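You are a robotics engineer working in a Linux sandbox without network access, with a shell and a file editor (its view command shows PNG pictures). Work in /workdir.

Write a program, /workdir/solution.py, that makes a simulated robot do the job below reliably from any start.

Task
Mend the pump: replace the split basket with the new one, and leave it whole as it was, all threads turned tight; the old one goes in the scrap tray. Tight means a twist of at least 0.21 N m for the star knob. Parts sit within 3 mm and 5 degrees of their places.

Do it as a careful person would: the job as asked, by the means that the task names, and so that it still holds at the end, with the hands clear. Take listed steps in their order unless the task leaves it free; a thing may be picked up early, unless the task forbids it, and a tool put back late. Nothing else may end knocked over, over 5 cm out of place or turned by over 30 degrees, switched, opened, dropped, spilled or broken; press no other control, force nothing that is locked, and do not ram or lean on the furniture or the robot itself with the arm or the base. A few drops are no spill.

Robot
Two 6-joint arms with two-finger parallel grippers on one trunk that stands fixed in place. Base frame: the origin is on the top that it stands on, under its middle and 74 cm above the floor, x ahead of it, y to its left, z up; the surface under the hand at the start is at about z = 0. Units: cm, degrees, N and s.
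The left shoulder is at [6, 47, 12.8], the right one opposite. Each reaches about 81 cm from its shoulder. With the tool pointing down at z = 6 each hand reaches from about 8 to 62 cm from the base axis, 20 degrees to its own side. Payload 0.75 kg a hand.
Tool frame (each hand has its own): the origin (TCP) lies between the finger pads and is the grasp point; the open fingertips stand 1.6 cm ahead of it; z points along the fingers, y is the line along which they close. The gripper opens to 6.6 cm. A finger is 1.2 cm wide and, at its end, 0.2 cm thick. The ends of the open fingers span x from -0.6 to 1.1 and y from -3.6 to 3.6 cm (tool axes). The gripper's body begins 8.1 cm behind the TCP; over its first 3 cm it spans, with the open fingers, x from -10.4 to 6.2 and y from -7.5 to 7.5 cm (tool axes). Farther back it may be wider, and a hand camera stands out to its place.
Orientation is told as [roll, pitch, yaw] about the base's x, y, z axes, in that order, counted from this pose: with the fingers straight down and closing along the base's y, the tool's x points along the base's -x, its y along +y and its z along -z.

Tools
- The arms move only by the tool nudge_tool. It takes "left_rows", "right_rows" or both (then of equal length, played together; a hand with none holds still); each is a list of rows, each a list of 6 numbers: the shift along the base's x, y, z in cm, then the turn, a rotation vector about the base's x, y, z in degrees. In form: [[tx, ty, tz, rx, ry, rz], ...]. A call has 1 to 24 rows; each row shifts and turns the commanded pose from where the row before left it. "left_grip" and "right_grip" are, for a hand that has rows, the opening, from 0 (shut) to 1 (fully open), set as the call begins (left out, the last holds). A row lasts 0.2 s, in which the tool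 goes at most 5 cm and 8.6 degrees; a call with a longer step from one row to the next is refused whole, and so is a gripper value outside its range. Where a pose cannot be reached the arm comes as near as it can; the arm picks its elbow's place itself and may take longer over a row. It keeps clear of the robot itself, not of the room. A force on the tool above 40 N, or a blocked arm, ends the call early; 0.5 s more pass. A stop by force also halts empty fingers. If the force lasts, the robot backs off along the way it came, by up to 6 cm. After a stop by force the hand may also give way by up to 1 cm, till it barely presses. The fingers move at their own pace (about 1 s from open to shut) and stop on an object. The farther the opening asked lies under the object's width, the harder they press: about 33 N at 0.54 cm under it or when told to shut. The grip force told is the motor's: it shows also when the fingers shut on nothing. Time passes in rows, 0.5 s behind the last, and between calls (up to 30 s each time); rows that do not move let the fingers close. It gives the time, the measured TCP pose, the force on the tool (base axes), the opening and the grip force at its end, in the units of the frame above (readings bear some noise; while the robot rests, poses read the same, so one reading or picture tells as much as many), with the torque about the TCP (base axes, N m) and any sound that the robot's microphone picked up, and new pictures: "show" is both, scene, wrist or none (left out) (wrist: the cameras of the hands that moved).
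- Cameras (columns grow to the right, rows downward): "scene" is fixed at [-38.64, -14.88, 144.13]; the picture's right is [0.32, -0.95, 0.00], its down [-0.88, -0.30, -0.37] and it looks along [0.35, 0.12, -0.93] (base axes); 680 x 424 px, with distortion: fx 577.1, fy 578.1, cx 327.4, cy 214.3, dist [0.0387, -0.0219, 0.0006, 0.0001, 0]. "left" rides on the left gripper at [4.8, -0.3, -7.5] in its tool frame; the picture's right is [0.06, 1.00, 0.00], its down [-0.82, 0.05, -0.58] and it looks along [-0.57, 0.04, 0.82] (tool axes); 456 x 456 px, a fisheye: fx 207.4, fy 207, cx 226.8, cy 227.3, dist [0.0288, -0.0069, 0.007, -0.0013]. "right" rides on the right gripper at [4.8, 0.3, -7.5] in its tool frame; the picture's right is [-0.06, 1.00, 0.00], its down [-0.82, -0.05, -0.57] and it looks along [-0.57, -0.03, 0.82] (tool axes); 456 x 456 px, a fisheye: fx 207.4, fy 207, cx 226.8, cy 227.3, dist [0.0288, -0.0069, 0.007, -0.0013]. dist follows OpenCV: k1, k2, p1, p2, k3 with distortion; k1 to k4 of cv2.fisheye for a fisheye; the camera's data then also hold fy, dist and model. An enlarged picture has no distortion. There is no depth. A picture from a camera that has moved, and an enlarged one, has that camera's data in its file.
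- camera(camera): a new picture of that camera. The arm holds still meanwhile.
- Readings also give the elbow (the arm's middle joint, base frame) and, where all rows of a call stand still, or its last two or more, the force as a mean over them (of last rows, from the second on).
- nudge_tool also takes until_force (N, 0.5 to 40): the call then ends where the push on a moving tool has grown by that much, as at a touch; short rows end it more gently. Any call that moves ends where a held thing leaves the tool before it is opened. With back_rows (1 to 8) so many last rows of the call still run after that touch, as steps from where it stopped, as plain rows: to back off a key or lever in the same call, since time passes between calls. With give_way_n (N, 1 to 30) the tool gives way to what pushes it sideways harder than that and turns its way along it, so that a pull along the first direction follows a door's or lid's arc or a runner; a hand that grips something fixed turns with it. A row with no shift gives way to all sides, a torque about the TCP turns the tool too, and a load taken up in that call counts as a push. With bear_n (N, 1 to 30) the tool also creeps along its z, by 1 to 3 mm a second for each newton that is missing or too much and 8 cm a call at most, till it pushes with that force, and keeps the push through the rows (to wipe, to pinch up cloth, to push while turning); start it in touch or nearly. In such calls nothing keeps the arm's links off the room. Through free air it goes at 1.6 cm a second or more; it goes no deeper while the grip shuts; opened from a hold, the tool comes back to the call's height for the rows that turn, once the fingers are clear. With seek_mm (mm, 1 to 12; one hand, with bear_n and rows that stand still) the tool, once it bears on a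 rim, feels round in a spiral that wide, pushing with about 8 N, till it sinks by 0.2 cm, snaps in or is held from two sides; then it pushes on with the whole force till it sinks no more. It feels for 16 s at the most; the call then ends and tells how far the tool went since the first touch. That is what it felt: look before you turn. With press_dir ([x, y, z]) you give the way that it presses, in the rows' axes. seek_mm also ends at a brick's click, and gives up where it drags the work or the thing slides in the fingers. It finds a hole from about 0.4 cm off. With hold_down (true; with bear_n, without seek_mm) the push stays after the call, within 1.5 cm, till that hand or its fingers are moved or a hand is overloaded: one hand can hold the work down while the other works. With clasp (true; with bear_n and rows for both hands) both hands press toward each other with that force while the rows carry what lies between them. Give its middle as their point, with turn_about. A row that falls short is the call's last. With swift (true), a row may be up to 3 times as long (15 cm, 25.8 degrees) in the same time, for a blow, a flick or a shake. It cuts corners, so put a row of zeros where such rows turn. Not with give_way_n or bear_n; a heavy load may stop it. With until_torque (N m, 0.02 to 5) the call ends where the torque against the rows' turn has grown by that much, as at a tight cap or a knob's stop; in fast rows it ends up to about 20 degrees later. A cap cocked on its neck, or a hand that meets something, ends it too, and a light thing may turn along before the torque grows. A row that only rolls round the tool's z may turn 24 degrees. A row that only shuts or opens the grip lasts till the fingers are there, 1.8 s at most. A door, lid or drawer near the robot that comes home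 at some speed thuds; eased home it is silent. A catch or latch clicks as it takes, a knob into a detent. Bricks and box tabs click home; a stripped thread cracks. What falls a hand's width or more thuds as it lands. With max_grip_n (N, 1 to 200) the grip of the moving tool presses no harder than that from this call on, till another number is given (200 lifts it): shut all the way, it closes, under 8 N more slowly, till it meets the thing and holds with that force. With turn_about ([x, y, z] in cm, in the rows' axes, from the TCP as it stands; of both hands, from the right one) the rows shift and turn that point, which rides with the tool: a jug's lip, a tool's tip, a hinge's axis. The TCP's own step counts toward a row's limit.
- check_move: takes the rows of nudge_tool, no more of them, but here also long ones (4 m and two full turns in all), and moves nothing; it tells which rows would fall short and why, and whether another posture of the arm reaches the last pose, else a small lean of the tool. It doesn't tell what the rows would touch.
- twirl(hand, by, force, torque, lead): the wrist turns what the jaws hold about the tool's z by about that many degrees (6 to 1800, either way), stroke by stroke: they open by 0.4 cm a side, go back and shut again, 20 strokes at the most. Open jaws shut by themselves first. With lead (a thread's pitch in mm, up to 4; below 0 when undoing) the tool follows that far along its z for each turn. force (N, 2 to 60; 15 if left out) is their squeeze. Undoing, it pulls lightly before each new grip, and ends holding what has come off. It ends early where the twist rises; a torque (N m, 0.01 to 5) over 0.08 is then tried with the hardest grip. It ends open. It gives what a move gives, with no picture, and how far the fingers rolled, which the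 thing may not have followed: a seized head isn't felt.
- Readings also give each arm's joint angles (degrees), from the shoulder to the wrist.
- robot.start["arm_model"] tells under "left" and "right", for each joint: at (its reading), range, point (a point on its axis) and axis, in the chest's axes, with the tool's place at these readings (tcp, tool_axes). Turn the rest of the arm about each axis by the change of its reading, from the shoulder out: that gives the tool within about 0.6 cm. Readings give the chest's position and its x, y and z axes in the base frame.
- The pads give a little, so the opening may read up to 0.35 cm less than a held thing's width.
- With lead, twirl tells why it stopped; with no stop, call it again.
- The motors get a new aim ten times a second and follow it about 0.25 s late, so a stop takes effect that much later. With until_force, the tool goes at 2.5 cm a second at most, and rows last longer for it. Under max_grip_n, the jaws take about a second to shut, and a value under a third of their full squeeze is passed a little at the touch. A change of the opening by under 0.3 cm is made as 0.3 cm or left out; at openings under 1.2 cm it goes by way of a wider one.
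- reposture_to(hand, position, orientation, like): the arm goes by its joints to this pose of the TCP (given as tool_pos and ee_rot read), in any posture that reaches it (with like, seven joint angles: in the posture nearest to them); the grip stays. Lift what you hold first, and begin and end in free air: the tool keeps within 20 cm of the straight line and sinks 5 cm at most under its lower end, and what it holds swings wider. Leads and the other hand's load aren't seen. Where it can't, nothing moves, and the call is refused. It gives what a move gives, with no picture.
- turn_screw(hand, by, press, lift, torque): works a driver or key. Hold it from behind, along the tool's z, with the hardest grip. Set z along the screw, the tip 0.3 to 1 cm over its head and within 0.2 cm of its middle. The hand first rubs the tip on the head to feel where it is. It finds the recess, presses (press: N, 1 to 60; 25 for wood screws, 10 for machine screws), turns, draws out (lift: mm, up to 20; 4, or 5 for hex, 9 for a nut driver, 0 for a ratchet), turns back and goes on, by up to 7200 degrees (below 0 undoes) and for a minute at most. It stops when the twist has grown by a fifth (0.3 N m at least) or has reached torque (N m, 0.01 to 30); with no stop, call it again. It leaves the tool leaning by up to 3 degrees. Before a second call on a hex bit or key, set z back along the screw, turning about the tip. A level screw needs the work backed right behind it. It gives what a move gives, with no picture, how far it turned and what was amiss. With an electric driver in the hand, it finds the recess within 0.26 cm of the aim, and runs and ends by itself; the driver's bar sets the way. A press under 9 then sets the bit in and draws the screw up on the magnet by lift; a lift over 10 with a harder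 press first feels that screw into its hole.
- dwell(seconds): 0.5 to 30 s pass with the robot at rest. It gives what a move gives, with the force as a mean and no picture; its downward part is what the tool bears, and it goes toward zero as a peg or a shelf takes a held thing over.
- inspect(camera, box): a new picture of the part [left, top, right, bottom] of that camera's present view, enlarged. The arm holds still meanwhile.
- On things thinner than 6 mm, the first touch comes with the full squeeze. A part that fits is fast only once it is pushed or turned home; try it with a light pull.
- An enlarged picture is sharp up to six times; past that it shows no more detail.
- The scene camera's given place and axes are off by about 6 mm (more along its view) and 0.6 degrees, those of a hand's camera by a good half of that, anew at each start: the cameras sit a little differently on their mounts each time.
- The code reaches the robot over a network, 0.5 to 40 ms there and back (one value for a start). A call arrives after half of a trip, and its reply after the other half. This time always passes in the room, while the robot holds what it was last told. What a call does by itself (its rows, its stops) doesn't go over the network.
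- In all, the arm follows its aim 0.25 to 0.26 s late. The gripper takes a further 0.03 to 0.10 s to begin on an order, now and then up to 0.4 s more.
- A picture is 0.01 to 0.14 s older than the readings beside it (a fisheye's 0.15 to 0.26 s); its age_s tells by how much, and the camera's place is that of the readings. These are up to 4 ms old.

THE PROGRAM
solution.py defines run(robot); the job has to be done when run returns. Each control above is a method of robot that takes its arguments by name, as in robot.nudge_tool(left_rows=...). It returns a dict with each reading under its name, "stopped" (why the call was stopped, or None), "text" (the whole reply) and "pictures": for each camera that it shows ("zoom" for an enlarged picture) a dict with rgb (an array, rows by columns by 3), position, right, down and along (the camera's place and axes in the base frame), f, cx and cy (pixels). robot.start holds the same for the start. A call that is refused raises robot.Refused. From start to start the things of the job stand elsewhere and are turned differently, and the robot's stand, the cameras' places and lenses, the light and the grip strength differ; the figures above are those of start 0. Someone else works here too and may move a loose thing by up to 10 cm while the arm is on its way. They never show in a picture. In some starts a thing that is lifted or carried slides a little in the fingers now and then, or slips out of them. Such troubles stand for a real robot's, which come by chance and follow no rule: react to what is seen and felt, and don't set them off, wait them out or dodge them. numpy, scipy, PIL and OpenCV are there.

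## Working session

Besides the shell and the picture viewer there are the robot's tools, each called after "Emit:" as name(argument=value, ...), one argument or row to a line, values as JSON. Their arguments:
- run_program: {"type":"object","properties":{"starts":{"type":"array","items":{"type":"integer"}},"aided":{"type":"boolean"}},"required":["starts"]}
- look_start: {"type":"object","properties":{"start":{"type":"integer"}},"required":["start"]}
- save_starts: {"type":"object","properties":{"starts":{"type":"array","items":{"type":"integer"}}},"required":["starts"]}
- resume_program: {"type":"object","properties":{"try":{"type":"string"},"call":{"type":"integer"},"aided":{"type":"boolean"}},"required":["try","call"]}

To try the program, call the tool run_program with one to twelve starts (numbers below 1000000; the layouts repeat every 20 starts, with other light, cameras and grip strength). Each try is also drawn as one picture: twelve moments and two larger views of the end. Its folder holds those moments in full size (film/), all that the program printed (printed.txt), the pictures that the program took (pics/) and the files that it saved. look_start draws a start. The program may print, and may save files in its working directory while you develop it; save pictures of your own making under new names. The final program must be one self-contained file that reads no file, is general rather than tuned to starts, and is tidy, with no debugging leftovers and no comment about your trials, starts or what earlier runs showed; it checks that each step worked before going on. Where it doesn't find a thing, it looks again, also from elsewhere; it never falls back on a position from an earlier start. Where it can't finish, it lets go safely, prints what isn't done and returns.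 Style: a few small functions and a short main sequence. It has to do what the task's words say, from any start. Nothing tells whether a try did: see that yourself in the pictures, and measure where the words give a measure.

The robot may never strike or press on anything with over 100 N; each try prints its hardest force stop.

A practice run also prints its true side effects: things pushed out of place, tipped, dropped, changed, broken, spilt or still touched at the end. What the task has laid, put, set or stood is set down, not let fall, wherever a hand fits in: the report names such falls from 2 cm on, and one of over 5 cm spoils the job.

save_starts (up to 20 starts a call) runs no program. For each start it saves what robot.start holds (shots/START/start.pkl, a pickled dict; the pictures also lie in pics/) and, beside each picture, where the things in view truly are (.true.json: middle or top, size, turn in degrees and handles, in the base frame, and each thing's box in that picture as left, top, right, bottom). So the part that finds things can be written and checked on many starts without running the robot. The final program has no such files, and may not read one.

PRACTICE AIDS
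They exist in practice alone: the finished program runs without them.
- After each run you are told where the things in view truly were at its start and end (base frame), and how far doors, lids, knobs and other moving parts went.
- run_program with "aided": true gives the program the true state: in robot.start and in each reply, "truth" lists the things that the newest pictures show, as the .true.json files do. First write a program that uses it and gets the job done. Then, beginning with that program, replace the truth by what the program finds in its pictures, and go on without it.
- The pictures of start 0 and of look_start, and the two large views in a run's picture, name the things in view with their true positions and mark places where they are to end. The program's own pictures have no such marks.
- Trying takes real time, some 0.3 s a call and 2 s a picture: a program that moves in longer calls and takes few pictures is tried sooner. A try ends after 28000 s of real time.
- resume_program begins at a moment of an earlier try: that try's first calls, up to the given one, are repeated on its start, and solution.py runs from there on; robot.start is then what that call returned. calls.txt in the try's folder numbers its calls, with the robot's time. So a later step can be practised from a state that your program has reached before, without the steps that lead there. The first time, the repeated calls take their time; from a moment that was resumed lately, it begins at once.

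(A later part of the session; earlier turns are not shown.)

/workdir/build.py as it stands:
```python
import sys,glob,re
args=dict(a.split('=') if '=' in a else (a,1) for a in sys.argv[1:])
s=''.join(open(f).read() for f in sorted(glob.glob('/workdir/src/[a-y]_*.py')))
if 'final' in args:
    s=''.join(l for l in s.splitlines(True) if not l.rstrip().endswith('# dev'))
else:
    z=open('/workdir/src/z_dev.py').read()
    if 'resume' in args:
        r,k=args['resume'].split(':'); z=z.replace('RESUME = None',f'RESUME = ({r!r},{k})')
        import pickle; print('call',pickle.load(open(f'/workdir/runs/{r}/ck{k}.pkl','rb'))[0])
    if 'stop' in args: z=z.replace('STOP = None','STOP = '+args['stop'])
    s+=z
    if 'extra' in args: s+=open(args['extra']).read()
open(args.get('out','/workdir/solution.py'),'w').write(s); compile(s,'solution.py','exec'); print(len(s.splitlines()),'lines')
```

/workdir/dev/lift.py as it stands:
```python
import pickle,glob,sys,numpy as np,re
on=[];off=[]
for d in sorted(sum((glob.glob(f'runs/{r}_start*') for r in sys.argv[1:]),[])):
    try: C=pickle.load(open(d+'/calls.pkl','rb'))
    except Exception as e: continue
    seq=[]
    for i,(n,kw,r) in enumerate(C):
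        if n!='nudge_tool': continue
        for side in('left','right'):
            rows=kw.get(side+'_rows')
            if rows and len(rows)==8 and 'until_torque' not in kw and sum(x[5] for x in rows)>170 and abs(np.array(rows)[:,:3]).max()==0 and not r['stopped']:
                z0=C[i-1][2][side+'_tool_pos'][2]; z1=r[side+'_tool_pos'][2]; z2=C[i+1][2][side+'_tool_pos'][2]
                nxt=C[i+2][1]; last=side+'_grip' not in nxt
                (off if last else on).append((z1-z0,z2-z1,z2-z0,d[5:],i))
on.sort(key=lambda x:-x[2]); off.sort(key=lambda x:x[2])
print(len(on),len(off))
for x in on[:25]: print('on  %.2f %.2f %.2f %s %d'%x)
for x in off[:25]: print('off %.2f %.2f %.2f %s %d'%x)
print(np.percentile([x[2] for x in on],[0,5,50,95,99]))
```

Emit:
run_program(
  starts=[176,177,178,179,180,181,182,183,184,185,186,187],
  aided=true,
)

```text
start 176: the program ran to its end; ended at 857 s after 673 calls; force stops 0; side effects: none; picture: runs/046_start176/film.png
truly, at the start (base frame, cm): new basket middle [19.7, 23.8, 4.0], turned -6.0 degrees; strainer lid middle [21.0, -1.0, 14.4], turned -90.0 degrees; star knob middle [21.0, 5.8, 15.1], turned -90.0 degrees; star knob middle [21.0, -7.8, 15.1], turned -90.0 degrees; poolpump scrap top [15.9, -29.0, 0.4], turned -115.0 degrees; pool pump middle [31.4, -1.0, 7.3], turned -90.0 degrees; scrap tray middle [15.9, -29.0, 1.4], turned -115.0 degrees; pool pump leaflet middle [39.0, 36.4, 13.3], turned -94.0 degrees
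truly, at the end (base frame, cm): strainer lid middle [20.9, -1.0, 14.4], turned -90.0 degrees; star knob middle [21.0, 5.8, 15.1], turned 15.0 degrees; star knob middle [21.0, -7.8, 15.1], turned 79.0 degrees; split basket middle [16.0, -28.8, 4.4], turned -106.0 degrees; poolpump scrap top [15.9, -29.0, 0.4], turned -115.0 degrees; pool pump leaflet middle [39.0, 36.4, 13.3], turned -94.0 degrees; scrap tray middle [15.9, -29.0, 1.4], turned -115.0 degrees
The pump is mended.
t 857 cpu 40 calls 673 pics 59

start 177: the program ran to its end; ended at 847 s after 665 calls; force stops 0; side effects: none; picture: runs/046_start177/film.png
truly, at the start (base frame, cm): new basket middle [22.2, 30.1, 4.0], turned 107.0 degrees; strainer lid middle [16.0, 4.0, 14.4], turned -90.0 degrees; star knob middle [16.0, 10.8, 15.1], turned -90.0 degrees; star knob middle [16.0, -2.8, 15.1], turned -90.0 degrees; poolpump scrap top [20.1, -21.7, 0.4], turned -75.0 degrees; pool pump middle [26.4, 4.0, 7.3], turned -90.0 degrees; pool pump leaflet middle [43.9, 38.0, 13.3], turned -89.0 degrees; scrap tray middle [20.1, -21.7, 1.4], turned -75.0 degrees
truly, at the end (base frame, cm): strainer lid middle [15.9, 4.0, 14.4], turned -90.0 degrees; star knob middle [16.0, 10.8, 15.1], turned -106.0 degrees; star knob middle [16.0, -2.8, 15.1], turned 139.0 degrees; split basket middle [20.3, -21.9, 4.4], turned -105.0 degrees; poolpump scrap top [20.1, -21.7, 0.4], turned -75.0 degrees; pool pump leaflet middle [43.9, 38.0, 13.3], turned -89.0 degrees; scrap tray middle [20.1, -21.7, 1.4], turned -75.0 degrees; pool pump middle [26.4, 4.0, 7.3], turned -90.0 degrees
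The pump is mended.
t 847 cpu 45 calls 665 pics 62

start 178: the program ran to its end; ended at 857 s after 696 calls; force stops 0; side effects: none; picture: runs/046_start178/film.png
truly, at the start (base frame, cm): new basket middle [25.2, 18.1, 4.0], turned -110.0 degrees; strainer lid middle [21.0, -1.0, 14.4], turned -90.0 degrees; star knob middle [21.0, 5.8, 15.1], turned -90.0 degrees; star knob middle [21.0, -7.8, 15.1], turned -90.0 degrees; poolpump scrap top [15.7, -21.8, 0.4], turned -58.0 degrees; pool pump middle [31.4, -1.0, 7.3], turned -90.0 degrees; scrap tray middle [15.7, -21.8, 1.4], turned -58.0 degrees; pool pump leaflet middle [51.4, 31.0, 13.3], turned -89.0 degrees
truly, at the end (base frame, cm): strainer lid middle [21.1, -1.0, 14.4], turned -90.0 degrees; star knob middle [21.0, 5.8, 15.1], turned 15.0 degrees; star knob middle [21.0, -7.8, 15.1], turned 142.0 degrees; split basket middle [16.1, -21.5, 4.4], turned -91.0 degrees; poolpump scrap top [15.7, -21.8, 0.4], turned -58.0 degrees; pool pump leaflet middle [51.4, 31.0, 13.3], turned -89.0 degrees; scrap tray middle [15.7, -21.8, 1.4], turned -58.0 degrees; garden sliding door middle [46.7, 76.3, 39.4], slid to 125.0 (shut 0.0, open 125.0)
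truly, parts that move: garden sliding door slides from 0 (shut) to 1250 (open) mm: 1250 at the start, 1250 to 1250 on the way, 1250 at the end
The pump is mended.
t 857 cpu 40 calls 696 pics 59

start 179: the program ran to its end; ended at 878 s after 698 calls; force stops 0; side effects: none; picture: runs/046_start179/film.png
truly, at the start (base frame, cm): new basket middle [17.4, 20.1, 4.0], turned -142.0 degrees; strainer lid middle [16.0, 4.0, 14.4], turned -90.0 degrees; star knob middle [16.0, 10.8, 15.1], turned -90.0 degrees; star knob middle [16.0, -2.8, 15.1], turned -90.0 degrees; poolpump scrap top [22.9, -24.6, 0.4], turned -65.0 degrees; pool pump middle [26.4, 4.0, 7.3], turned -90.0 degrees; scrap tray middle [22.9, -24.6, 1.4], turned -65.0 degrees; pool pump leaflet middle [44.4, 37.5, 13.3], turned -93.0 degrees
truly, at the end (base frame, cm): strainer lid middle [16.1, 4.1, 14.4], turned -90.0 degrees; star knob middle [16.0, 10.8, 15.1], turned 17.0 degrees; star knob middle [16.0, -2.8, 15.1], turned 123.0 degrees; split basket middle [22.8, -24.5, 4.4], turned -105.0 degrees; poolpump scrap top [22.9, -24.6, 0.4], turned -65.0 degrees; pool pump leaflet middle [44.4, 37.5, 13.3], turned -93.0 degrees; scrap tray middle [22.9, -24.6, 1.4], turned -65.0 degrees; pool pump middle [26.4, 4.0, 7.3], turned -90.0 degrees
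Trouble: the lid slipped out of the fingers.
The pump is mended.
t 878 cpu 42 calls 698 pics 63

start 180: the program ran to its end; ended at 905 s after 710 calls; force stops 0; side effects: none; picture: runs/046_start180/film.png
truly, at the start (base frame, cm): new basket middle [4.8, 16.5, 4.0], turned -175.0 degrees; strainer lid middle [16.0, -1.0, 14.4], turned -90.0 degrees; star knob middle [16.0, 5.8, 15.1], turned -90.0 degrees; star knob middle [16.0, -7.8, 15.1], turned -90.0 degrees; poolpump scrap top [10.4, -25.5, 0.4], turned -95.0 degrees; pool pump leaflet middle [39.7, 31.5, 13.3], turned -88.0 degrees; pool pump middle [26.4, -1.0, 7.3], turned -90.0 degrees; garden sliding door middle [41.7, 76.3, 39.4], slid to 125.0 (shut 0.0, open 125.0); scrap tray middle [10.4, -25.5, 1.4], turned -95.0 degrees
truly, at the end (base frame, cm): strainer lid middle [16.1, -0.9, 14.4], turned -90.0 degrees; star knob middle [16.0, 5.8, 15.1], turned 15.0 degrees; star knob middle [16.0, -7.8, 15.1], turned 137.0 degrees; split basket middle [10.8, -25.4, 4.4], turned -91.0 degrees; poolpump scrap top [10.4, -25.5, 0.4], turned -95.0 degrees; pool pump leaflet middle [39.7, 31.5, 13.3], turned -88.0 degrees; scrap tray middle [10.4, -25.5, 1.4], turned -95.0 degrees; garden sliding door middle [41.7, 76.3, 39.4], slid to 125.0 (shut 0.0, open 125.0)
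truly, parts that move: garden sliding door slides from 0 (shut) to 1250 (open) mm: 1250 at the start, 1250 to 1250 on the way, 1250 at the end
The pump is mended.
t 906 cpu 52 calls 710 pics 64

start 181: the program ran to its end; ended at 857 s after 660 calls; force stops 0; side effects: none; picture: runs/046_start181/film.png
truly, at the start (base frame, cm): new basket middle [15.8, 19.9, 4.0], turned -2.0 degrees; strainer lid middle [16.0, -1.0, 14.4], turned -90.0 degrees; star knob middle [16.0, 5.8, 15.1], turned -90.0 degrees; star knob middle [16.0, -7.8, 15.1], turned -90.0 degrees; poolpump scrap top [21.5, -28.4, 0.4], turned -115.0 degrees; pool pump middle [26.4, -1.0, 7.3], turned -90.0 degrees; scrap tray middle [21.5, -28.4, 1.4], turned -115.0 degrees; pool pump leaflet middle [45.2, 32.8, 13.3], turned -91.0 degrees
truly, at the end (base frame, cm): strainer lid middle [15.9, -1.0, 14.4], turned -90.0 degrees; star knob middle [16.0, 5.8, 15.1], turned 19.0 degrees; star knob middle [16.0, -7.8, 15.1], turned 137.0 degrees; split basket middle [21.5, -28.1, 4.4], turned -106.0 degrees; poolpump scrap top [21.5, -28.3, 0.4], turned -115.0 degrees; pool pump leaflet middle [45.2, 32.8, 13.3], turned -91.0 degrees; scrap tray middle [21.5, -28.3, 1.4], turned -115.0 degrees; garden sliding door middle [41.7, 76.3, 39.4], slid to 125.0 (shut 0.0, open 125.0)
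truly, parts that move: garden sliding door slides from 0 (shut) to 1250 (open) mm: 1250 at the start, 1250 to 1250 on the way, 1250 at the end
The pump is mended.
t 857 cpu 38 calls 660 pics 59

start 182: the program ran to its end; ended at 841 s after 663 calls; force stops 0; side effects: none; picture: runs/046_start182/film.png
truly, at the start (base frame, cm): new basket middle [17.7, 25.3, 4.0], turned -154.0 degrees; strainer lid middle [16.0, 4.0, 14.4], turned -90.0 degrees; star knob middle [16.0, 10.8, 15.1], turned -90.0 degrees; star knob middle [16.0, -2.8, 15.1], turned -90.0 degrees; poolpump scrap top [21.4, -23.8, 0.4], turned -71.0 degrees; pool pump middle [26.4, 4.0, 7.3], turned -90.0 degrees; pool pump leaflet middle [46.3, 37.1, 13.3], turned -97.0 degrees; scrap tray middle [21.4, -23.8, 1.4], turned -71.0 degrees
truly, at the end (base frame, cm): strainer lid middle [15.9, 4.1, 14.4], turned -90.0 degrees; star knob middle [16.0, 10.8, 15.1], turned 15.0 degrees; star knob middle [16.0, -2.8, 15.1], turned 143.0 degrees; split basket middle [21.2, -23.8, 4.4], turned -107.0 degrees; poolpump scrap top [21.4, -23.8, 0.4], turned -71.0 degrees; pool pump leaflet middle [46.3, 37.1, 13.3], turned -97.0 degrees; scrap tray middle [21.4, -23.8, 1.4], turned -71.0 degrees; pool pump middle [26.4, 4.0, 7.3], turned -90.0 degrees
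The pump is mended.
t 841 cpu 38 calls 663 pics 59

start 183: the program ran to its end; ended at 856 s after 672 calls; force stops 0; side effects: none; picture: runs/046_start183/film.png
truly, at the start (base frame, cm): new basket middle [27.9, 27.8, 4.0], turned 133.0 degrees; strainer lid middle [26.0, 4.0, 14.4], turned -90.0 degrees; star knob middle [26.0, 10.8, 15.1], turned -90.0 degrees; star knob middle [26.0, -2.8, 15.1], turned -90.0 degrees; poolpump scrap top [33.8, -20.9, 0.4], turned -72.0 degrees; pool pump middle [36.4, 4.0, 7.3], turned -90.0 degrees; scrap tray middle [33.8, -20.9, 1.4], turned -72.0 degrees
truly, at the end (base frame, cm): strainer lid middle [26.1, 4.0, 14.4], turned -90.0 degrees; star knob middle [26.0, 10.8, 15.1], turned -2.0 degrees; star knob middle [26.0, -2.8, 15.1], turned 122.0 degrees; split basket middle [34.2, -20.6, 4.4], turned -119.0 degrees; poolpump scrap top [33.8, -20.9, 0.4], turned -72.0 degrees; scrap tray middle [33.8, -20.9, 1.4], turned -72.0 degrees; pool pump leaflet middle [55.1, 38.1, 13.3], turned -93.0 degrees
The pump is mended.
t 856 cpu 40 calls 672 pics 59

start 184: the program ran to its end; ended at 855 s after 694 calls; force stops 0; side effects: none; picture: runs/046_start184/film.png
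truly, at the start (base frame, cm): new basket middle [29.7, 30.3, 4.0], turned 27.0 degrees; strainer lid middle [26.0, 4.0, 14.4], turned -90.0 degrees; star knob middle [26.0, 10.8, 15.1], turned -90.0 degrees; star knob middle [26.0, -2.8, 15.1], turned -90.0 degrees; poolpump scrap top [39.5, -26.5, 0.4], turned -94.0 degrees; pool pump middle [36.4, 4.0, 7.3], turned -90.0 degrees; pool pump leaflet middle [52.2, 38.8, 13.3], turned -75.0 degrees; scrap tray middle [39.5, -26.5, 1.4], turned -94.0 degrees
truly, at the end (base frame, cm): strainer lid middle [26.1, 4.1, 14.4], turned -90.0 degrees; star knob middle [26.0, 10.8, 15.1], turned 12.0 degrees; star knob middle [26.0, -2.8, 15.1], turned 123.0 degrees; split basket middle [39.9, -26.2, 4.4], turned -134.0 degrees; poolpump scrap top [39.5, -26.5, 0.4], turned -94.0 degrees; pool pump leaflet middle [52.2, 38.8, 13.3], turned -75.0 degrees; scrap tray middle [39.5, -26.5, 1.4], turned -94.0 degrees
The pump is mended.
t 855 cpu 39 calls 694 pics 59

start 185: the program ran to its end; ended at 898 s after 721 calls; force stops 0; side effects: none; picture: runs/046_start185/film.png
truly, at the start (base frame, cm): new basket middle [9.6, 12.2, 4.0], turned -49.0 degrees; strainer lid middle [26.0, -6.0, 14.4], turned -90.0 degrees; star knob middle [26.0, 0.8, 15.1], turned -90.0 degrees; star knob middle [26.0, -12.8, 15.1], turned -90.0 degrees; poolpump scrap top [30.5, -38.0, 0.4], turned -74.0 degrees; scrap tray middle [30.5, -38.0, 1.4], turned -74.0 degrees; garden sliding door middle [51.7, 71.3, 39.4], slid to 125.0 (shut 0.0, open 125.0); pool pump middle [36.4, -6.0, 7.3], turned -90.0 degrees; pool pump leaflet middle [56.9, 27.7, 13.3], turned -92.0 degrees
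truly, at the end (base frame, cm): strainer lid middle [26.1, -5.9, 14.4], turned -90.0 degrees; star knob middle [26.0, 0.8, 15.1], turned -3.0 degrees; star knob middle [26.0, -12.8, 15.1], turned 135.0 degrees; split basket middle [31.0, -38.3, 4.4], turned -135.0 degrees; poolpump scrap top [30.5, -38.0, 0.4], turned -74.0 degrees; scrap tray middle [30.5, -38.0, 1.4], turned -74.0 degrees; pool pump leaflet middle [56.9, 27.7, 13.3], turned -92.0 degrees; garden sliding door middle [51.7, 71.3, 39.4], slid to 125.0 (shut 0.0, open 125.0); pool pump middle [36.4, -6.0, 7.3], turned -90.0 degrees
truly, parts that move: garden sliding door slides from 0 (shut) to 1250 (open) mm: 1250 at the start, 1250 to 1250 on the way, 1250 at the end
Trouble: the lid does not go into its seat.
The pump is mended.
t 898 cpu 41 calls 721 pics 61

start 186: the program ran to its end; ended at 840 s after 666 calls; force stops 0; side effects: none; picture: runs/046_start186/film.png
truly, at the start (base frame, cm): new basket middle [5.0, 11.5, 4.0], turned 180.0 degrees; strainer lid middle [21.0, -1.0, 14.4], turned -90.0 degrees; star knob middle [21.0, 5.8, 15.1], turned -90.0 degrees; star knob middle [21.0, -7.8, 15.1], turned -90.0 degrees; poolpump scrap top [25.5, -24.5, 0.4], turned -93.0 degrees; pool pump middle [31.4, -1.0, 7.3], turned -90.0 degrees; scrap tray middle [25.5, -24.5, 1.4], turned -93.0 degrees; pool pump leaflet middle [42.7, 33.3, 13.3], turned -93.0 degrees
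truly, at the end (base frame, cm): strainer lid middle [21.0, -0.9, 14.4], turned -90.0 degrees; star knob middle [21.0, 5.8, 15.1], turned 15.0 degrees; star knob middle [21.0, -7.8, 15.1], turned 138.0 degrees; split basket middle [25.5, -24.2, 4.4], turned -121.0 degrees; poolpump scrap top [25.5, -24.5, 0.4], turned -93.0 degrees; pool pump leaflet middle [42.7, 33.3, 13.3], turned -93.0 degrees; scrap tray middle [25.5, -24.5, 1.4], turned -93.0 degrees; garden sliding door middle [46.7, 76.3, 39.4], slid to 125.0 (shut 0.0, open 125.0)
truly, parts that move: garden sliding door slides from 0 (shut) to 1250 (open) mm: 1250 at the start, 1250 to 1250 on the way, 1250 at the end
The pump is mended.
t 840 cpu 40 calls 666 pics 59

start 187: the program ran to its end; ended at 877 s after 681 calls; force stops 0; side effects: none; picture: runs/046_start187/film.png
truly, at the start (base frame, cm): new basket middle [12.8, 26.2, 4.0], turned 132.0 degrees; strainer lid middle [16.0, 4.0, 14.4], turned -90.0 degrees; star knob middle [16.0, 10.8, 15.1], turned -90.0 degrees; star knob middle [16.0, -2.8, 15.1], turned -90.0 degrees; poolpump scrap top [28.9, -28.5, 0.4], turned -100.0 degrees; pool pump middle [26.4, 4.0, 7.3], turned -90.0 degrees; pool pump leaflet middle [39.7, 36.2, 13.3], turned -78.0 degrees; scrap tray middle [28.9, -28.5, 1.4], turned -100.0 degrees
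truly, at the end (base frame, cm): strainer lid middle [16.0, 4.1, 14.4], turned -90.0 degrees; star knob middle [16.0, 10.8, 15.1], turned 15.0 degrees; star knob middle [16.0, -2.8, 15.1], turned 140.0 degrees; split basket middle [29.1, -28.2, 4.4], turned -135.0 degrees; poolpump scrap top [28.9, -28.5, 0.4], turned -100.0 degrees; pool pump leaflet middle [39.7, 36.2, 13.3], turned -78.0 degrees; scrap tray middle [28.9, -28.5, 1.4], turned -100.0 degrees; pool pump middle [26.4, 4.0, 7.3], turned -90.0 degrees
The pump is mended.
t 877 cpu 43 calls 681 pics 62
```

```bash
cd /workdir && python3 dev/lift.py 046 | head -20; python3 build.py final && cp solution.py dev/final_047.py && awk 'length>120' solution.py | wc -l; grep -n "dev\|pickle\|open(\|truth\|INFO\|start [0-9]" solution.py; python3 -m pyflakes solution.py 2>&1 | head; sed -n 98,360p solution.py
```

```text
288 24
on  0.09 0.00 0.09 046_start177 225
on  0.08 0.01 0.09 046_start181 226
on  0.05 0.04 0.09 046_start185 226
on  0.04 0.04 0.08 046_start177 118
on  0.06 0.02 0.08 046_start177 160
on  0.06 0.02 0.08 046_start182 241
on  0.08 0.00 0.08 046_start183 246
on  0.06 0.02 0.08 046_start185 219
on  0.06 0.02 0.08 046_start185 242
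on  0.07 0.01 0.08 046_start185 272
on  0.08 0.00 0.08 046_start186 274
on  0.08 0.00 0.08 046_start176 96
on  0.07 0.01 0.08 046_start178 158
on  0.07 0.01 0.08 046_start184 263
on  0.07 0.01 0.08 046_start185 150
on  0.07 0.01 0.08 046_start186 99
on  0.07 0.00 0.07 046_start176 234
on  0.06 0.01 0.07 046_start176 280
on  0.06 0.01 0.07 046_start178 166
1185 lines
0
python3.13: No module named pyflakes
    return np.array([(f(e) - f0) / h for e in np.eye(n) * h]).T


# ---------------------------------------------------------------- shapes

TABLE, DARK, GREY, WHITE, RED, GREEN, BLUE, TAN, HIDDEN = range(9)
COLOURS = {RED: (1, -0.5, -0.5), TAN: (1, 0, -1), GREEN: (-0.5, 1, -0.5), BLUE: (-1, 0, 1)}
PAIRS = {(BLUE, DARK): (0, 0, 1), (TAN, DARK): (0.33, 0.33, 0.33),
         (RED, TABLE): (0.5, -0.75, -0.75), (RED, BLUE): (0.5, -0.75, -0.75)}


def contrast(outer, inner):
    """Colour weights whose sum rises from a patch of one shade to one of another."""
    if HIDDEN in (outer, inner):
        return np.zeros(3)
    for shade, weights in COLOURS.items():
        if shade in (outer, inner):
            weights = PAIRS.get((shade, outer + inner - shade), weights)
            return np.array(weights) * (int(outer == shade) - int(inner == shade))
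    light = {DARK: 0, TABLE: 1, GREY: 1, WHITE: 2}
    return np.ones(3) * np.sign(light[outer] - light[inner]) / 3


CONTRAST = np.array([[contrast(a, b) for b in range(9)] for a in range(9)])


class Solid:
    """A convex piece of a thing; only sharp ones have their outline matched."""

    def __init__(self, shade, points, sharp=True):
        self.shade, self.points, self.sharp = shade, np.array(points, float), sharp
        hull = ConvexHull(self.points)
        self.facets = hull.equations
        self.planes = np.unique(hull.equations.round(6), axis=0)
        f, k = np.divmod(np.arange(3 * len(self.facets)), 3)
        self.sides = np.c_[f, hull.neighbors[f, k]]
        self.ends = np.c_[hull.simplices[f, (k + 1) % 3], hull.simplices[f, (k + 2) % 3]]

    def outline(self, eye, spacing):
        """Points on the outline as seen from eye, and the outline's direction there."""
        front = self.facets[:, :3] @ eye + self.facets[:, 3] > 0
        a, b = self.points[self.ends[front[self.sides[:, 0]] & ~front[self.sides[:, 1]]].T]
        counts = np.ceil(norm(b - a, axis=1) / spacing).astype(int)
        share = np.concatenate([(np.arange(n) + 0.5) / n for n in counts] + [[]])
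        along = np.repeat(b - a, counts, axis=0)
        return np.repeat(a, counts, axis=0) + along * share[:, None], along

    def hit(self, eye, rays):
        """How far along each ray from eye it is met."""
        slope = rays @ self.planes[:, :3].T + 1e-12
        t = -(self.planes[:, :3] @ eye + self.planes[:, 3]) / slope
        enter, leave = np.where(slope < 0, t, 0).max(1), np.where(slope > 0, t, np.inf).min(1)
        return np.where(enter < leave, enter, np.inf)

    def distance(self, points):
        return (points @ self.planes[:, :3].T + self.planes[:, 3]).max(-1)


def box(shade, xs, ys, zs, sharp=True):
    return Solid(shade, list(product(xs, ys, zs)), sharp)


def drum(shade, radii, heights, at=(0, 0), axis="z", n=32, phase=0, sharp=True):
    a = np.arange(n) * 2 * np.pi / n + np.radians(phase)
    points = np.concatenate([np.c_[at[0] + r * np.cos(a), at[1] + r * np.sin(a), np.full(n, h)]
                             for r, h in zip(np.broadcast_to(radii, len(heights)), heights)])
    return Solid(shade, points if axis == "z" else points[:, [2, 0, 1]], sharp)


def shifted(solids, T):
    return [Solid(s.shade, apply(T, s.points), s.sharp) for s in solids]


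def hidden(solids):
    return [Solid(HIDDEN, s.points) for s in solids]


def basket(shade):
    return [drum(shade, 4.48, (4.8, 5)), drum(DARK, 3.75, (4.8, 5.02)), drum(HIDDEN, (3.1, 3.8), (0, 4.8)),
            drum(shade, 0.85, (6.4, 8), n=16)]


def fingers(width):
    tip = [(x, y, z) for z, xs, ys in ((1.6, (-0.14, 0.86), (0, 0.14)), (-3, (-1.75, 1.8), (0.44, 2.13)))
           for x in xs for y in ys]
    root = [(x, y, z) for z, xs, ys in ((-1.7, (-1.3, 1.7), (0.2, 1.8)), (-2.5, (-1.7, 2.3), (0.2, 2.6)),
                                        (-8, (-3.3, 2.6), (0.2, 4.2))) for x in xs for y in ys]
    return [Solid(shade, (np.array(points) + [0, width / 2, 0]) * [1, side, 1])
            for shade, points in ((DARK, tip), (HIDDEN, root)) for side in (1, -1)
            ] + [box(HIDDEN, (-10, 2), (-8, 8), (-11, -7.6))]


# The pump's origin is on the table under the strainer pot; its x points to the motor.
STUD_Y, STUD_TOP = 6.8, 14.45
POT = [drum(DARK, 5.2, (1, 12)), drum(DARK, 5.8, (11.2, 12.5)), box(DARK, (-1.05, 1.05), (-7.95, 7.95), (10.5, 12.5)),
       drum(RED, 5.36, (12.4, 12.52), n=48), drum(DARK, 5.01, (12.4, 12.54), n=48),
       *[drum(WHITE, 0.3, (12.5, STUD_TOP), (0, y), n=12) for y in (STUD_Y, -STUD_Y)]]
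INLET = [drum(DARK, 1.9, (-8.8, -4), (0, 7.45), "x"), drum(GREY, 2.41, (-8.55, -7.2), (0, 7.45), "x", 12)]
MOTOR = [drum(DARK, (4.4, 5.66, 5.66), (6.9, 8.2, 13.4), (0, 6.8), "x"),
         drum(DARK, 5, (4, 25), (0, 6.8), "x", sharp=False),
         drum(DARK, (5.3, 5.3, 4.35), (23.5, 28.65, 29.7), (0, 6.8), "x"),
         box(DARK, (16.5, 23.8), (-3, 3), (10, 13.95), False),
         box(WHITE, (17.38, 23.04), (-2.42, 2.42), (13.95, 13.96))]
OUTLET = [drum(DARK, 1.9, (11, 14.55), (10.53, 0)), drum(GREY, 2.41, (12.95, 14.38), (10.53, 0), n=12)]
PUMP = [box(DARK, (-4.95, 26.95), (-5.95, 5.95), (0, 1.1)), *POT, *INLET, *MOTOR, *OUTLET]
LID = [drum(BLUE, 5.8, (0.7, 1.47), n=48), drum(BLUE, 4.4, (0, 3.6), sharp=False),
       box(BLUE, (-2.6, 2.6), (-0.65, 0.65), (3.6, 5.2), False),
       *[box(BLUE, (-1.08, 1.08), (5.6 * side, 8 * side), (0.7, 1.47)) for side in (1, -1)],
       *[drum(DARK, 0.39, (1.45, 1.48), (0, y), n=16) for y in (STUD_Y, -STUD_Y)]]
KNOB = [drum(RED, 0.81, (0, 2.32), n=16), drum(RED, (1.45, 1.45, 1.25), (2.32, 3.4, 3.6), n=12),
        *[drum(RED, (0.59, 0.59, 0.39), (2.32, 3.4, 3.6), turn([0, 0, a])[:2, 0] * 1.08, n=10, phase=a)
          for a in range(0, 360, 60)]]
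TRAY = [box(GREEN, (-8.45, 8.45), (-7.45, 7.45), (0, 2.8))]
LEAFLET = [Solid(WHITE, [(x, y, z) for x, z in ((0, 0), (15.3, 26.5), (19.3, 0)) for y in (-21, 21)])]
PRINT = "994599659 934495589 954994499 999976588 992799399 352999399 926999699"  # how light it is at PRINT_POINTS
PRINT_POINTS = [(0.5 * up, y, 0.866 * up) for up in np.arange(22.5, 3, -3) for y in np.arange(4.5, -20, -3)]
ROBOT = [drum(DARK, (5, 4.7, 2), (0, 12, 30)), *[drum(DARK, (11.5, 11.5, 7), (0, 4, 18), (6, y)) for y in (47, -47)]]
PALM = list(product(np.linspace(-10.4, 6.2, 8), np.linspace(-7.5, 7.5, 7), (-8.1, -11.1)))
GRIPPER = [*PALM, *product((-4, 4), (-4, 4), (-14, -17, -20, -23)),
           *[(x, side * (2.8 - z / 2), z) for x, side, z in product((-1, 1), (1, -1), (1, -1, -3, -5, -7))]]


# ---------------------------------------------------------------- pictures

CELL = 0.4
GRID = np.stack(np.meshgrid(np.arange(-20, 66, CELL), np.arange(-58, 58, CELL), indexing="ij"), -1)


class View:
    def __init__(self, picture):
        self.rgb = cv2.GaussianBlur(picture["rgb"].astype(np.float32) / 255, (0, 0), 0.7)
        self.f, self.c = np.array([picture["f"], picture["fy"]]), np.array([picture["cx"], picture["cy"]])
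        self.k = [*picture["dist"][::-1], 1]

    def project(self, points):
        """Fisheye pixels of points given in the camera's axes."""
        x, y, z = np.moveaxis(points, -1, 0)
        r = np.hypot(x, y) + 1e-9
        t = np.arctan2(r, z)
        g = np.minimum(t, 1.5) * np.polyval(self.k, np.minimum(t, 1.5) ** 2) / r
        return np.stack([x * g, y * g], -1) * self.f + self.c

    def inside(self, uv):
        framed = ((uv > 2) & (uv < np.array(self.rgb.shape[1::-1]) - 3)).all(-1)
        return framed & (norm(uv - self.c, axis=-1) < 1.08 * self.f[0])

    def sample(self, uv):
        uv = uv.astype(np.float32)
        return cv2.remap(self.rgb, uv[..., 0], uv[..., 1], cv2.INTER_LINEAR, borderMode=cv2.BORDER_REPLICATE)


def cast(things, rays):
    """Distance and shade of what rays from the camera meet first; things are (solids, pose)."""
    far, shade = np.full(len(rays), 1e6), np.full(len(rays), TABLE)
    for solids, T in things:
        eye, local = inv(T)[:3, 3], rays @ T[:3, :3]
        for solid in solids:
            t = solid.hit(eye, local)
            shade[t < far] = solid.shade
            far = np.minimum(far, t)
    return far, shade


def edges(view, solids, T, others, spacing):
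    """Visible outline points of a thing: their places on it, pixels, normals and contrasts."""
    rows = []
    for solid in solids:
        if solid.sharp and solid.shade != HIDDEN:
            X, along = solid.outline(inv(T)[:3, 3], spacing)
            rows.append(np.c_[X, along, X - solid.points.mean(0), np.full(len(X), solid.shade)])
    rows = np.concatenate(rows)
    rows = rows[view.inside(view.project(apply(T, rows[:, :3])))]
    X, along, out, own = np.split(rows, [3, 6, 9], axis=1)
    P = apply(T, X)
    pixel = np.cross(P, along @ T[:3, :3].T)
    outward = np.sign((pixel * (out @ T[:3, :3].T)).sum(1))
    pixel *= (outward * norm(P, axis=1) / (norm(pixel, axis=1) + 1e-12) / view.f[0])[:, None]
    far, shade = cast([(solids, T), *others], np.concatenate([P + pixel * k for k in (-0.05, -2, 0.3, 2.5)]))
    far, shade = far.reshape(4, -1), shade.reshape(4, -1)
    weights, uv = CONTRAST[shade[2], shade[0]], view.project(P)
    normal = view.project(P + pixel) - uv
    ok = ((shade[0] == own[:, 0]) & (shade[0] == shade[1]) & (shade[2] == shade[3])
          & (far[0] > 0.93) & (far[2] > 0.99) & weights.any(1))
    return X[ok], uv[ok], normal[ok] / norm(normal[ok], axis=1)[:, None], weights[ok]


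def search(view, uv, normal, weights, reach):
    """Where along each normal the expected contrast lies, and how strong it is."""
    s = np.arange(-reach - 1, reach + 1.01, 0.5)
    value = (view.sample(uv[:, None] + normal[:, None] * s[:, None]) * weights[:, None]).sum(2)
    rise = value[:, 2:] - value[:, :-2]
    before, here, after, s = rise[:, :-2], rise[:, 1:-1], rise[:, 2:], s[2:-2]
    score = np.sqrt(np.maximum(here, 0)) * np.exp(-0.5 * (s / reach) ** 2) * (here >= before) * (here > after)
    best = np.arange(len(uv)), score.argmax(1)
    a, b, c, found = before[best], here[best], after[best], score[best] > 0
    return s[best[1]] + 0.25 * (a - c) / np.minimum(a - 2 * b + c, -1e-9) * found, b * found


def fit(view, solids, guess, spread, others, reaches, spacing, start=None):
    """Pose of a thing in the camera's axes by its outlines, its covariance, and the share that matched."""
    prior = inv(spread if np.ndim(spread) == 2 else np.diag(np.square(spread, dtype=float)))
    T = guess if start is None else start
    for reach in reaches:
        X, uv, normal, weights = edges(view, solids, T, others, spacing)
        if len(X) < 25:
            return guess, inv(prior), 0.0
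        shift, strength = search(view, uv, normal, weights, reach)
        target, clear = uv + normal * shift[:, None], np.clip((strength - 0.008) / 0.03, 0, 1)

        def miss(e):
            return ((view.project(apply(T @ twist(e), X)) - target) * normal).sum(1)

        J = slopes(miss, 6)
        for k in range(1, 7):
            r = miss(np.zeros(6))
            w = 0.25 * clear / (1 + (r / max(0.7, reach * 0.6 ** k)) ** 2) ** 2
            cov = inv(J.T @ (J * w[:, None]) + prior)
            T = T @ twist(-cov @ (J.T @ (w * r) + prior @ gap(guess, T)))
    return T, cov, np.mean((clear > 0.3) & (abs(r) < 1))


def from_above(hand, view, height):
    """The picture laid out on GRID at a height, and which cells it shows."""
    P = apply(inv(hand.camera()), np.dstack([GRID, np.full(GRID.shape[:2], height)]))
    uv = view.project(P)
    seen = view.inside(uv)
    seen[seen] = cast(hand.blinds(), P[seen])[0] > 1
    return view.sample(uv), seen


def spots(hand, view, shade, height, radii, count, least=0.02):
    """Places where a disc or ring of that shade stands out most from what is round it."""
    rgb, seen = from_above(hand, view, height)
    yellow = np.maximum(rgb[..., :2].min(2) - rgb[..., 2], 0)
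    value = yellow if shade == TAN else rgb @ COLOURS.get(shade, np.ones(3) / 3)
    value, seen = value * seen, seen.astype(float)
    n = int(1.7 * radii[1] / CELL) + 1
    r = np.hypot(*np.mgrid[-n:n + 1, -n:n + 1]) * CELL

    def mean(inner, outer):
        kernel = ((r >= inner) & (r <= outer)).astype(float)
        return cv2.filter2D(value, -1, kernel) / np.maximum(cv2.filter2D(seen, -1, kernel), 0.3 * kernel.sum())

    around = mean(1.25 * radii[1], 1.7 * radii[1])
    if radii[0]:
        around = np.maximum(around, mean(0.4 * radii[0], 0.85 * radii[0]))
    eye = hand.camera()[:3, 3]
    score = (mean(*radii) - around) * seen * (norm(GRID - eye[:2], axis=2) < 1.6 * eye[2])
    places = []
    while len(places) < count and score.max() > least:
        places.append(GRID[np.unravel_index(score.argmax(), score.shape)])
        score[norm(GRID - places[-1], axis=2) < 2 * radii[1]] = 0
    return places


def bare_table(hand, view):
    """For each cell of GRID, how far the plain surface round it reaches."""
    rgb, seen = from_above(hand, view, 0)
    light = np.log(cv2.GaussianBlur(rgb.mean(2), (0, 0), 1) + 0.05)
    plain = seen & (np.hypot(*np.gradient(light)) < 0.03)
    return cv2.distanceTransform(np.pad(plain, 1).astype(np.uint8), cv2.DIST_L2, 5)[1:-1, 1:-1] * CELL
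```

Emit:
run_program(
  starts=[188,189,190,191,192,193,194,195,196,197,198,199],
)

```text
start 188: the program ran to its end; ended at 854 s after 669 calls; force stops 0; side effects: none; picture: runs/047_start188/film.png
truly, at the start (base frame, cm): new basket middle [27.8, 17.1, 4.0], turned 2.0 degrees; strainer lid middle [21.0, -6.0, 14.4], turned -90.0 degrees; star knob middle [21.0, 0.8, 15.1], turned -90.0 degrees; star knob middle [21.0, -12.8, 15.1], turned -90.0 degrees; poolpump scrap top [33.6, -27.5, 0.4], turned -112.0 degrees; garden sliding door middle [46.7, 71.3, 39.4], slid to 125.0 (shut 0.0, open 125.0); pool pump middle [31.4, -6.0, 7.3], turned -90.0 degrees; scrap tray middle [33.6, -27.5, 1.4], turned -112.0 degrees; pool pump leaflet middle [52.7, 26.4, 13.3], turned -87.0 degrees
truly, at the end (base frame, cm): strainer lid middle [20.9, -6.0, 14.4], turned -90.0 degrees; star knob middle [21.0, 0.8, 15.1], turned 14.0 degrees; star knob middle [21.0, -12.8, 15.1], turned 134.0 degrees; split basket middle [34.0, -27.3, 4.4], turned -137.0 degrees; poolpump scrap top [33.6, -27.5, 0.4], turned -112.0 degrees; scrap tray middle [33.6, -27.5, 1.4], turned -112.0 degrees; pool pump leaflet middle [52.7, 26.4, 13.3], turned -87.0 degrees; garden sliding door middle [46.7, 71.3, 39.4], slid to 125.0 (shut 0.0, open 125.0); pool pump middle [31.4, -6.0, 7.3], turned -90.0 degrees
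truly, parts that move: garden sliding door slides from 0 (shut) to 1250 (open) mm: 1250 at the start, 1250 to 1250 on the way, 1250 at the end
The pump is mended.

start 189: the program ran to its end; ended at 834 s after 659 calls; force stops 0; side effects: none; picture: runs/047_start189/film.png
truly, at the start (base frame, cm): new basket middle [27.0, 36.4, 4.0], turned -112.0 degrees; strainer lid middle [26.0, 9.0, 14.4], turned -90.0 degrees; star knob middle [26.0, 15.8, 15.1], turned -90.0 degrees; star knob middle [26.0, 2.2, 15.1], turned -90.0 degrees; poolpump scrap top [15.9, -12.1, 0.4], turned -104.0 degrees; pool pump middle [36.4, 9.0, 7.3], turned -90.0 degrees; pool pump leaflet middle [54.9, 41.7, 13.3], turned -88.0 degrees
truly, at the end (base frame, cm): strainer lid middle [26.1, 9.0, 14.4], turned -90.0 degrees; star knob middle [26.0, 15.8, 15.1], turned 10.0 degrees; star knob middle [26.0, 2.2, 15.1], turned 21.0 degrees; split basket middle [16.0, -12.1, 4.4], turned -91.0 degrees; poolpump scrap top [15.9, -12.1, 0.4], turned -104.0 degrees; pool pump leaflet middle [54.9, 41.7, 13.3], turned -88.0 degrees; scrap tray middle [15.9, -12.1, 1.4], turned -104.0 degrees; pool pump middle [36.4, 9.0, 7.3], turned -90.0 degrees
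The pump is mended.

start 190: the program ran to its end; ended at 974 s after 753 calls; force stops 0; side effects: none; picture: runs/047_start190/film.png
truly, at the start (base frame, cm): new basket middle [20.4, 20.5, 4.0], turned 70.0 degrees; strainer lid middle [26.0, 4.0, 14.4], turned -90.0 degrees; star knob middle [26.0, 10.8, 15.1], turned -90.0 degrees; star knob middle [26.0, -2.8, 15.1], turned -90.0 degrees; poolpump scrap top [15.1, -17.1, 0.4], turned -92.0 degrees; pool pump middle [36.4, 4.0, 7.3], turned -90.0 degrees; scrap tray middle [15.1, -17.1, 1.4], turned -92.0 degrees; pool pump leaflet middle [56.1, 39.1, 13.3], turned -81.0 degrees
truly, at the end (base frame, cm): strainer lid middle [26.0, 4.1, 14.4], turned -90.0 degrees; star knob middle [26.0, 10.8, 15.1], turned -107.0 degrees; star knob middle [26.0, -2.8, 15.1], turned 139.0 degrees; split basket middle [15.3, -17.1, 4.4], turned -92.0 degrees; poolpump scrap top [15.1, -17.1, 0.4], turned -92.0 degrees; pool pump leaflet middle [56.1, 39.1, 13.3], turned -81.0 degrees; scrap tray middle [15.1, -17.1, 1.4], turned -92.0 degrees
Trouble: the fingers did not close on the left star knob.
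The pump is mended.

start 191: the program ran to its end; ended at 844 s after 669 calls; force stops 0; side effects: none; picture: runs/047_start191/film.png
truly, at the start (base frame, cm): new basket middle [27.9, 24.0, 4.0], turned -49.0 degrees; strainer lid middle [21.0, -1.0, 14.4], turned -90.0 degrees; star knob middle [21.0, 5.8, 15.1], turned -90.0 degrees; star knob middle [21.0, -7.8, 15.1], turned -90.0 degrees; poolpump scrap top [24.3, -26.0, 0.4], turned -121.0 degrees; pool pump middle [31.4, -1.0, 7.3], turned -90.0 degrees; scrap tray middle [24.3, -26.0, 1.4], turned -121.0 degrees; pool pump leaflet middle [48.4, 33.1, 13.3], turned -91.0 degrees
truly, at the end (base frame, cm): strainer lid middle [20.9, -1.1, 14.4], turned -90.0 degrees; star knob middle [21.0, 5.8, 15.1], turned -1.0 degrees; star knob middle [21.0, -7.8, 15.1], turned 137.0 degrees; split basket middle [24.4, -25.8, 4.4], turned -121.0 degrees; poolpump scrap top [24.3, -26.0, 0.4], turned -121.0 degrees; pool pump leaflet middle [48.4, 33.1, 13.3], turned -91.0 degrees; scrap tray middle [24.3, -26.0, 1.4], turned -121.0 degrees; garden sliding door middle [46.7, 76.3, 39.4], slid to 125.0 (shut 0.0, open 125.0)
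truly, parts that move: garden sliding door slides from 0 (shut) to 1250 (open) mm: 1250 at the start, 1250 to 1250 on the way, 1250 at the end
The pump is mended.

start 192: the program ran to its end; ended at 918 s after 717 calls; force stops 0; side effects: none; picture: runs/047_start192/film.png
truly, at the start (base frame, cm): new basket middle [22.1, 31.5, 4.0], turned 135.0 degrees; strainer lid middle [26.0, 9.0, 14.4], turned -90.0 degrees; star knob middle [26.0, 15.8, 15.1], turned -90.0 degrees; star knob middle [26.0, 2.2, 15.1], turned -90.0 degrees; poolpump scrap top [16.1, -13.3, 0.4], turned -104.0 degrees; pool pump middle [36.4, 9.0, 7.3], turned -90.0 degrees; pool pump leaflet middle [53.9, 42.7, 13.3], turned -97.0 degrees
truly, at the end (base frame, cm): strainer lid middle [26.0, 9.2, 14.4], turned -90.0 degrees; star knob middle [26.0, 15.9, 15.1], turned 12.0 degrees; star knob middle [25.9, 2.3, 15.1], turned 141.0 degrees; split basket middle [16.2, -13.1, 4.4], turned -90.0 degrees; poolpump scrap top [16.1, -13.3, 0.4], turned -104.0 degrees; pool pump leaflet middle [53.9, 42.7, 13.3], turned -97.0 degrees; scrap tray middle [16.1, -13.3, 1.4], turned -104.0 degrees; pool pump middle [36.4, 9.1, 7.3], turned -90.0 degrees
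Trouble: the lid slipped out of the fingers.
The pump is mended.

start 193: the program ran to its end; ended at 893 s after 687 calls; force stops 0; side effects: none; picture: runs/047_start193/film.png
truly, at the start (base frame, cm): new basket middle [12.7, 21.6, 4.0], turned -178.0 degrees; strainer lid middle [16.0, 4.0, 14.4], turned -90.0 degrees; star knob middle [16.0, 10.8, 15.1], turned -90.0 degrees; star knob middle [16.0, -2.8, 15.1], turned -90.0 degrees; poolpump scrap top [21.8, -27.5, 0.4], turned -77.0 degrees; pool pump middle [26.4, 4.0, 7.3], turned -90.0 degrees; scrap tray middle [21.8, -27.5, 1.4], turned -77.0 degrees; pool pump leaflet middle [43.6, 40.1, 13.3], turned -97.0 degrees
truly, at the end (base frame, cm): strainer lid middle [16.1, 4.1, 14.4], turned -90.0 degrees; star knob middle [16.0, 10.8, 15.1], turned 13.0 degrees; star knob middle [16.0, -2.8, 15.1], turned 139.0 degrees; split basket middle [21.7, -27.1, 4.4], turned -97.0 degrees; poolpump scrap top [21.8, -27.5, 0.4], turned -77.0 degrees; pool pump leaflet middle [43.6, 40.1, 13.3], turned -97.0 degrees; scrap tray middle [21.8, -27.5, 1.4], turned -77.0 degrees; pool pump middle [26.4, 4.0, 7.3], turned -90.0 degrees
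Trouble: the new basket does not go into its seat.
Trouble: the right star knob does not go into its seat.
The pump is mended.

start 194: the program ran to its end; ended at 888 s after 719 calls; force stops 0; side effects: none; picture: runs/047_start194/film.png
truly, at the start (base frame, cm): new basket middle [16.7, 25.0, 4.0], turned -103.0 degrees; strainer lid middle [21.0, 4.0, 14.4], turned -90.0 degrees; star knob middle [21.0, 10.8, 15.1], turned -90.0 degrees; star knob middle [21.0, -2.8, 15.1], turned -90.0 degrees; poolpump scrap top [21.7, -19.5, 0.4], turned -116.0 degrees; pool pump middle [31.4, 4.0, 7.3], turned -90.0 degrees; pool pump leaflet middle [43.8, 36.5, 13.3], turned -108.0 degrees; scrap tray middle [21.7, -19.5, 1.4], turned -116.0 degrees
truly, at the end (base frame, cm): strainer lid middle [20.9, 4.1, 14.4], turned -90.0 degrees; star knob middle [21.0, 10.8, 15.1], turned 13.0 degrees; star knob middle [21.0, -2.8, 15.1], turned -120.0 degrees; split basket middle [21.7, -19.5, 4.4], turned -104.0 degrees; poolpump scrap top [21.7, -19.5, 0.4], turned -116.0 degrees; pool pump leaflet middle [43.8, 36.5, 13.3], turned -108.0 degrees; scrap tray middle [21.7, -19.5, 1.4], turned -116.0 degrees; pool pump middle [31.4, 4.0, 7.3], turned -90.0 degrees
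Trouble: the fingers did not close on the new basket.
The pump is mended.

start 195: the program ran to its end; ended at 852 s after 668 calls; force stops 0; side effects: none; picture: runs/047_start195/film.png
truly, at the start (base frame, cm): new basket middle [9.0, 20.2, 4.0], turned 83.0 degrees; strainer lid middle [16.0, 4.0, 14.4], turned -90.0 degrees; star knob middle [16.0, 10.8, 15.1], turned -90.0 degrees; star knob middle [16.0, -2.8, 15.1], turned -90.0 degrees; poolpump scrap top [9.4, -20.4, 0.4], turned -86.0 degrees; pool pump middle [26.4, 4.0, 7.3], turned -90.0 degrees; pool pump leaflet middle [41.8, 38.9, 13.3], turned -73.0 degrees; scrap tray middle [9.4, -20.4, 1.4], turned -86.0 degrees
truly, at the end (base frame, cm): strainer lid middle [16.1, 4.0, 14.4], turned -90.0 degrees; star knob middle [16.0, 10.8, 15.1], turned 15.0 degrees; star knob middle [16.0, -2.8, 15.1], turned -60.0 degrees; split basket middle [9.5, -20.3, 4.4], turned -74.0 degrees; poolpump scrap top [9.4, -20.4, 0.4], turned -86.0 degrees; pool pump leaflet middle [41.8, 38.9, 13.3], turned -73.0 degrees; scrap tray middle [9.4, -20.4, 1.4], turned -86.0 degrees; pool pump middle [26.4, 4.0, 7.3], turned -90.0 degrees
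The pump is mended.

start 196: the program ran to its end; ended at 1004 s after 733 calls; force stops 0; side effects: none; picture: runs/047_start196/film.png
truly, at the start (base frame, cm): new basket middle [19.7, 23.8, 4.0], turned -6.0 degrees; strainer lid middle [21.0, -1.0, 14.4], turned -90.0 degrees; star knob middle [21.0, 5.8, 15.1], turned -90.0 degrees; star knob middle [21.0, -7.8, 15.1], turned -90.0 degrees; poolpump scrap top [15.9, -29.0, 0.4], turned -115.0 degrees; pool pump middle [31.4, -1.0, 7.3], turned -90.0 degrees; pool pump leaflet middle [39.0, 36.4, 13.3], turned -94.0 degrees; scrap tray middle [15.9, -29.0, 1.4], turned -115.0 degrees
truly, at the end (base frame, cm): strainer lid middle [20.9, -1.0, 14.4], turned -90.0 degrees; star knob middle [21.0, 5.8, 15.1], turned 76.0 degrees; star knob middle [21.0, -7.8, 15.1], turned 136.0 degrees; split basket middle [16.0, -28.8, 4.4], turned -106.0 degrees; poolpump scrap top [15.9, -29.0, 0.4], turned -115.0 degrees; pool pump leaflet middle [39.0, 36.4, 13.3], turned -94.0 degrees; scrap tray middle [15.9, -29.0, 1.4], turned -115.0 degrees
Trouble: the fingers did not close on the left star knob.
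The pump is mended.

start 197: the program ran to its end; ended at 881 s after 678 calls; force stops 0; side effects: none; picture: runs/047_start197/film.png
truly, at the start (base frame, cm): new basket middle [22.2, 30.1, 4.0], turned 107.0 degrees; strainer lid middle [16.0, 4.0, 14.4], turned -90.0 degrees; star knob middle [16.0, 10.8, 15.1], turned -90.0 degrees; star knob middle [16.0, -2.8, 15.1], turned -90.0 degrees; poolpump scrap top [20.1, -21.7, 0.4], turned -75.0 degrees; pool pump middle [26.4, 4.0, 7.3], turned -90.0 degrees; pool pump leaflet middle [43.9, 38.0, 13.3], turned -89.0 degrees; scrap tray middle [20.1, -21.7, 1.4], turned -75.0 degrees
truly, at the end (base frame, cm): strainer lid middle [16.0, 4.1, 14.4], turned -90.0 degrees; star knob middle [16.0, 10.8, 15.1], turned 16.0 degrees; star knob middle [16.0, -2.8, 15.1], turned 136.0 degrees; split basket middle [20.3, -21.8, 4.4], turned -100.0 degrees; poolpump scrap top [20.1, -21.7, 0.4], turned -75.0 degrees; pool pump leaflet middle [43.9, 38.0, 13.3], turned -89.0 degrees; scrap tray middle [20.1, -21.7, 1.4], turned -75.0 degrees; pool pump middle [26.4, 4.0, 7.3], turned -90.0 degrees
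The pump is mended.

start 198: the program ran to its end; ended at 855 s after 673 calls; force stops 0; side effects: none; picture: runs/047_start198/film.png
truly, at the start (base frame, cm): new basket middle [25.2, 18.1, 4.0], turned -110.0 degrees; strainer lid middle [21.0, -1.0, 14.4], turned -90.0 degrees; star knob middle [21.0, 5.8, 15.1], turned -90.0 degrees; star knob middle [21.0, -7.8, 15.1], turned -90.0 degrees; poolpump scrap top [15.7, -21.8, 0.4], turned -58.0 degrees; pool pump middle [31.4, -1.0, 7.3], turned -90.0 degrees; scrap tray middle [15.7, -21.8, 1.4], turned -58.0 degrees; pool pump leaflet middle [51.4, 31.1, 13.3], turned -89.0 degrees
truly, at the end (base frame, cm): strainer lid middle [21.1, -1.1, 14.4], turned -90.0 degrees; star knob middle [21.0, 5.8, 15.1], turned 16.0 degrees; star knob middle [21.0, -7.8, 15.1], turned 137.0 degrees; split basket middle [15.8, -21.8, 4.4], turned -91.0 degrees; poolpump scrap top [15.7, -21.8, 0.4], turned -58.0 degrees; pool pump leaflet middle [51.4, 31.1, 13.3], turned -89.0 degrees; scrap tray middle [15.7, -21.8, 1.4], turned -58.0 degrees; garden sliding door middle [46.7, 76.3, 39.4], slid to 125.0 (shut 0.0, open 125.0)
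truly, parts that move: garden sliding door slides from 0 (shut) to 1250 (open) mm: 1250 at the start, 1250 to 1250 on the way, 1250 at the end
The pump is mended.

start 199: the program ran to its end; ended at 887 s after 669 calls; force stops 0; side effects: none; picture: runs/047_start199/film.png
truly, at the start (base frame, cm): new basket middle [17.4, 20.1, 4.0], turned -142.0 degrees; strainer lid middle [16.0, 4.0, 14.4], turned -90.0 degrees; star knob middle [16.0, 10.8, 15.1], turned -90.0 degrees; star knob middle [16.0, -2.8, 15.1], turned -90.0 degrees; poolpump scrap top [22.9, -24.6, 0.4], turned -65.0 degrees; pool pump middle [26.4, 4.0, 7.3], turned -90.0 degrees; pool pump leaflet middle [44.4, 37.5, 13.3], turned -93.0 degrees; scrap tray middle [22.9, -24.6, 1.4], turned -65.0 degrees
truly, at the end (base frame, cm): strainer lid middle [16.1, 4.0, 14.4], turned -90.0 degrees; star knob middle [16.0, 10.8, 15.1], turned 14.0 degrees; star knob middle [16.0, -2.8, 15.1], turned 126.0 degrees; split basket middle [22.7, -24.5, 4.4], turned -105.0 degrees; poolpump scrap top [22.9, -24.6, 0.4], turned -65.0 degrees; pool pump leaflet middle [44.4, 37.5, 13.3], turned -93.0 degrees; scrap tray middle [22.9, -24.6, 1.4], turned -65.0 degrees; pool pump middle [26.4, 4.0, 7.3], turned -90.0 degrees
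The pump is mended.
```

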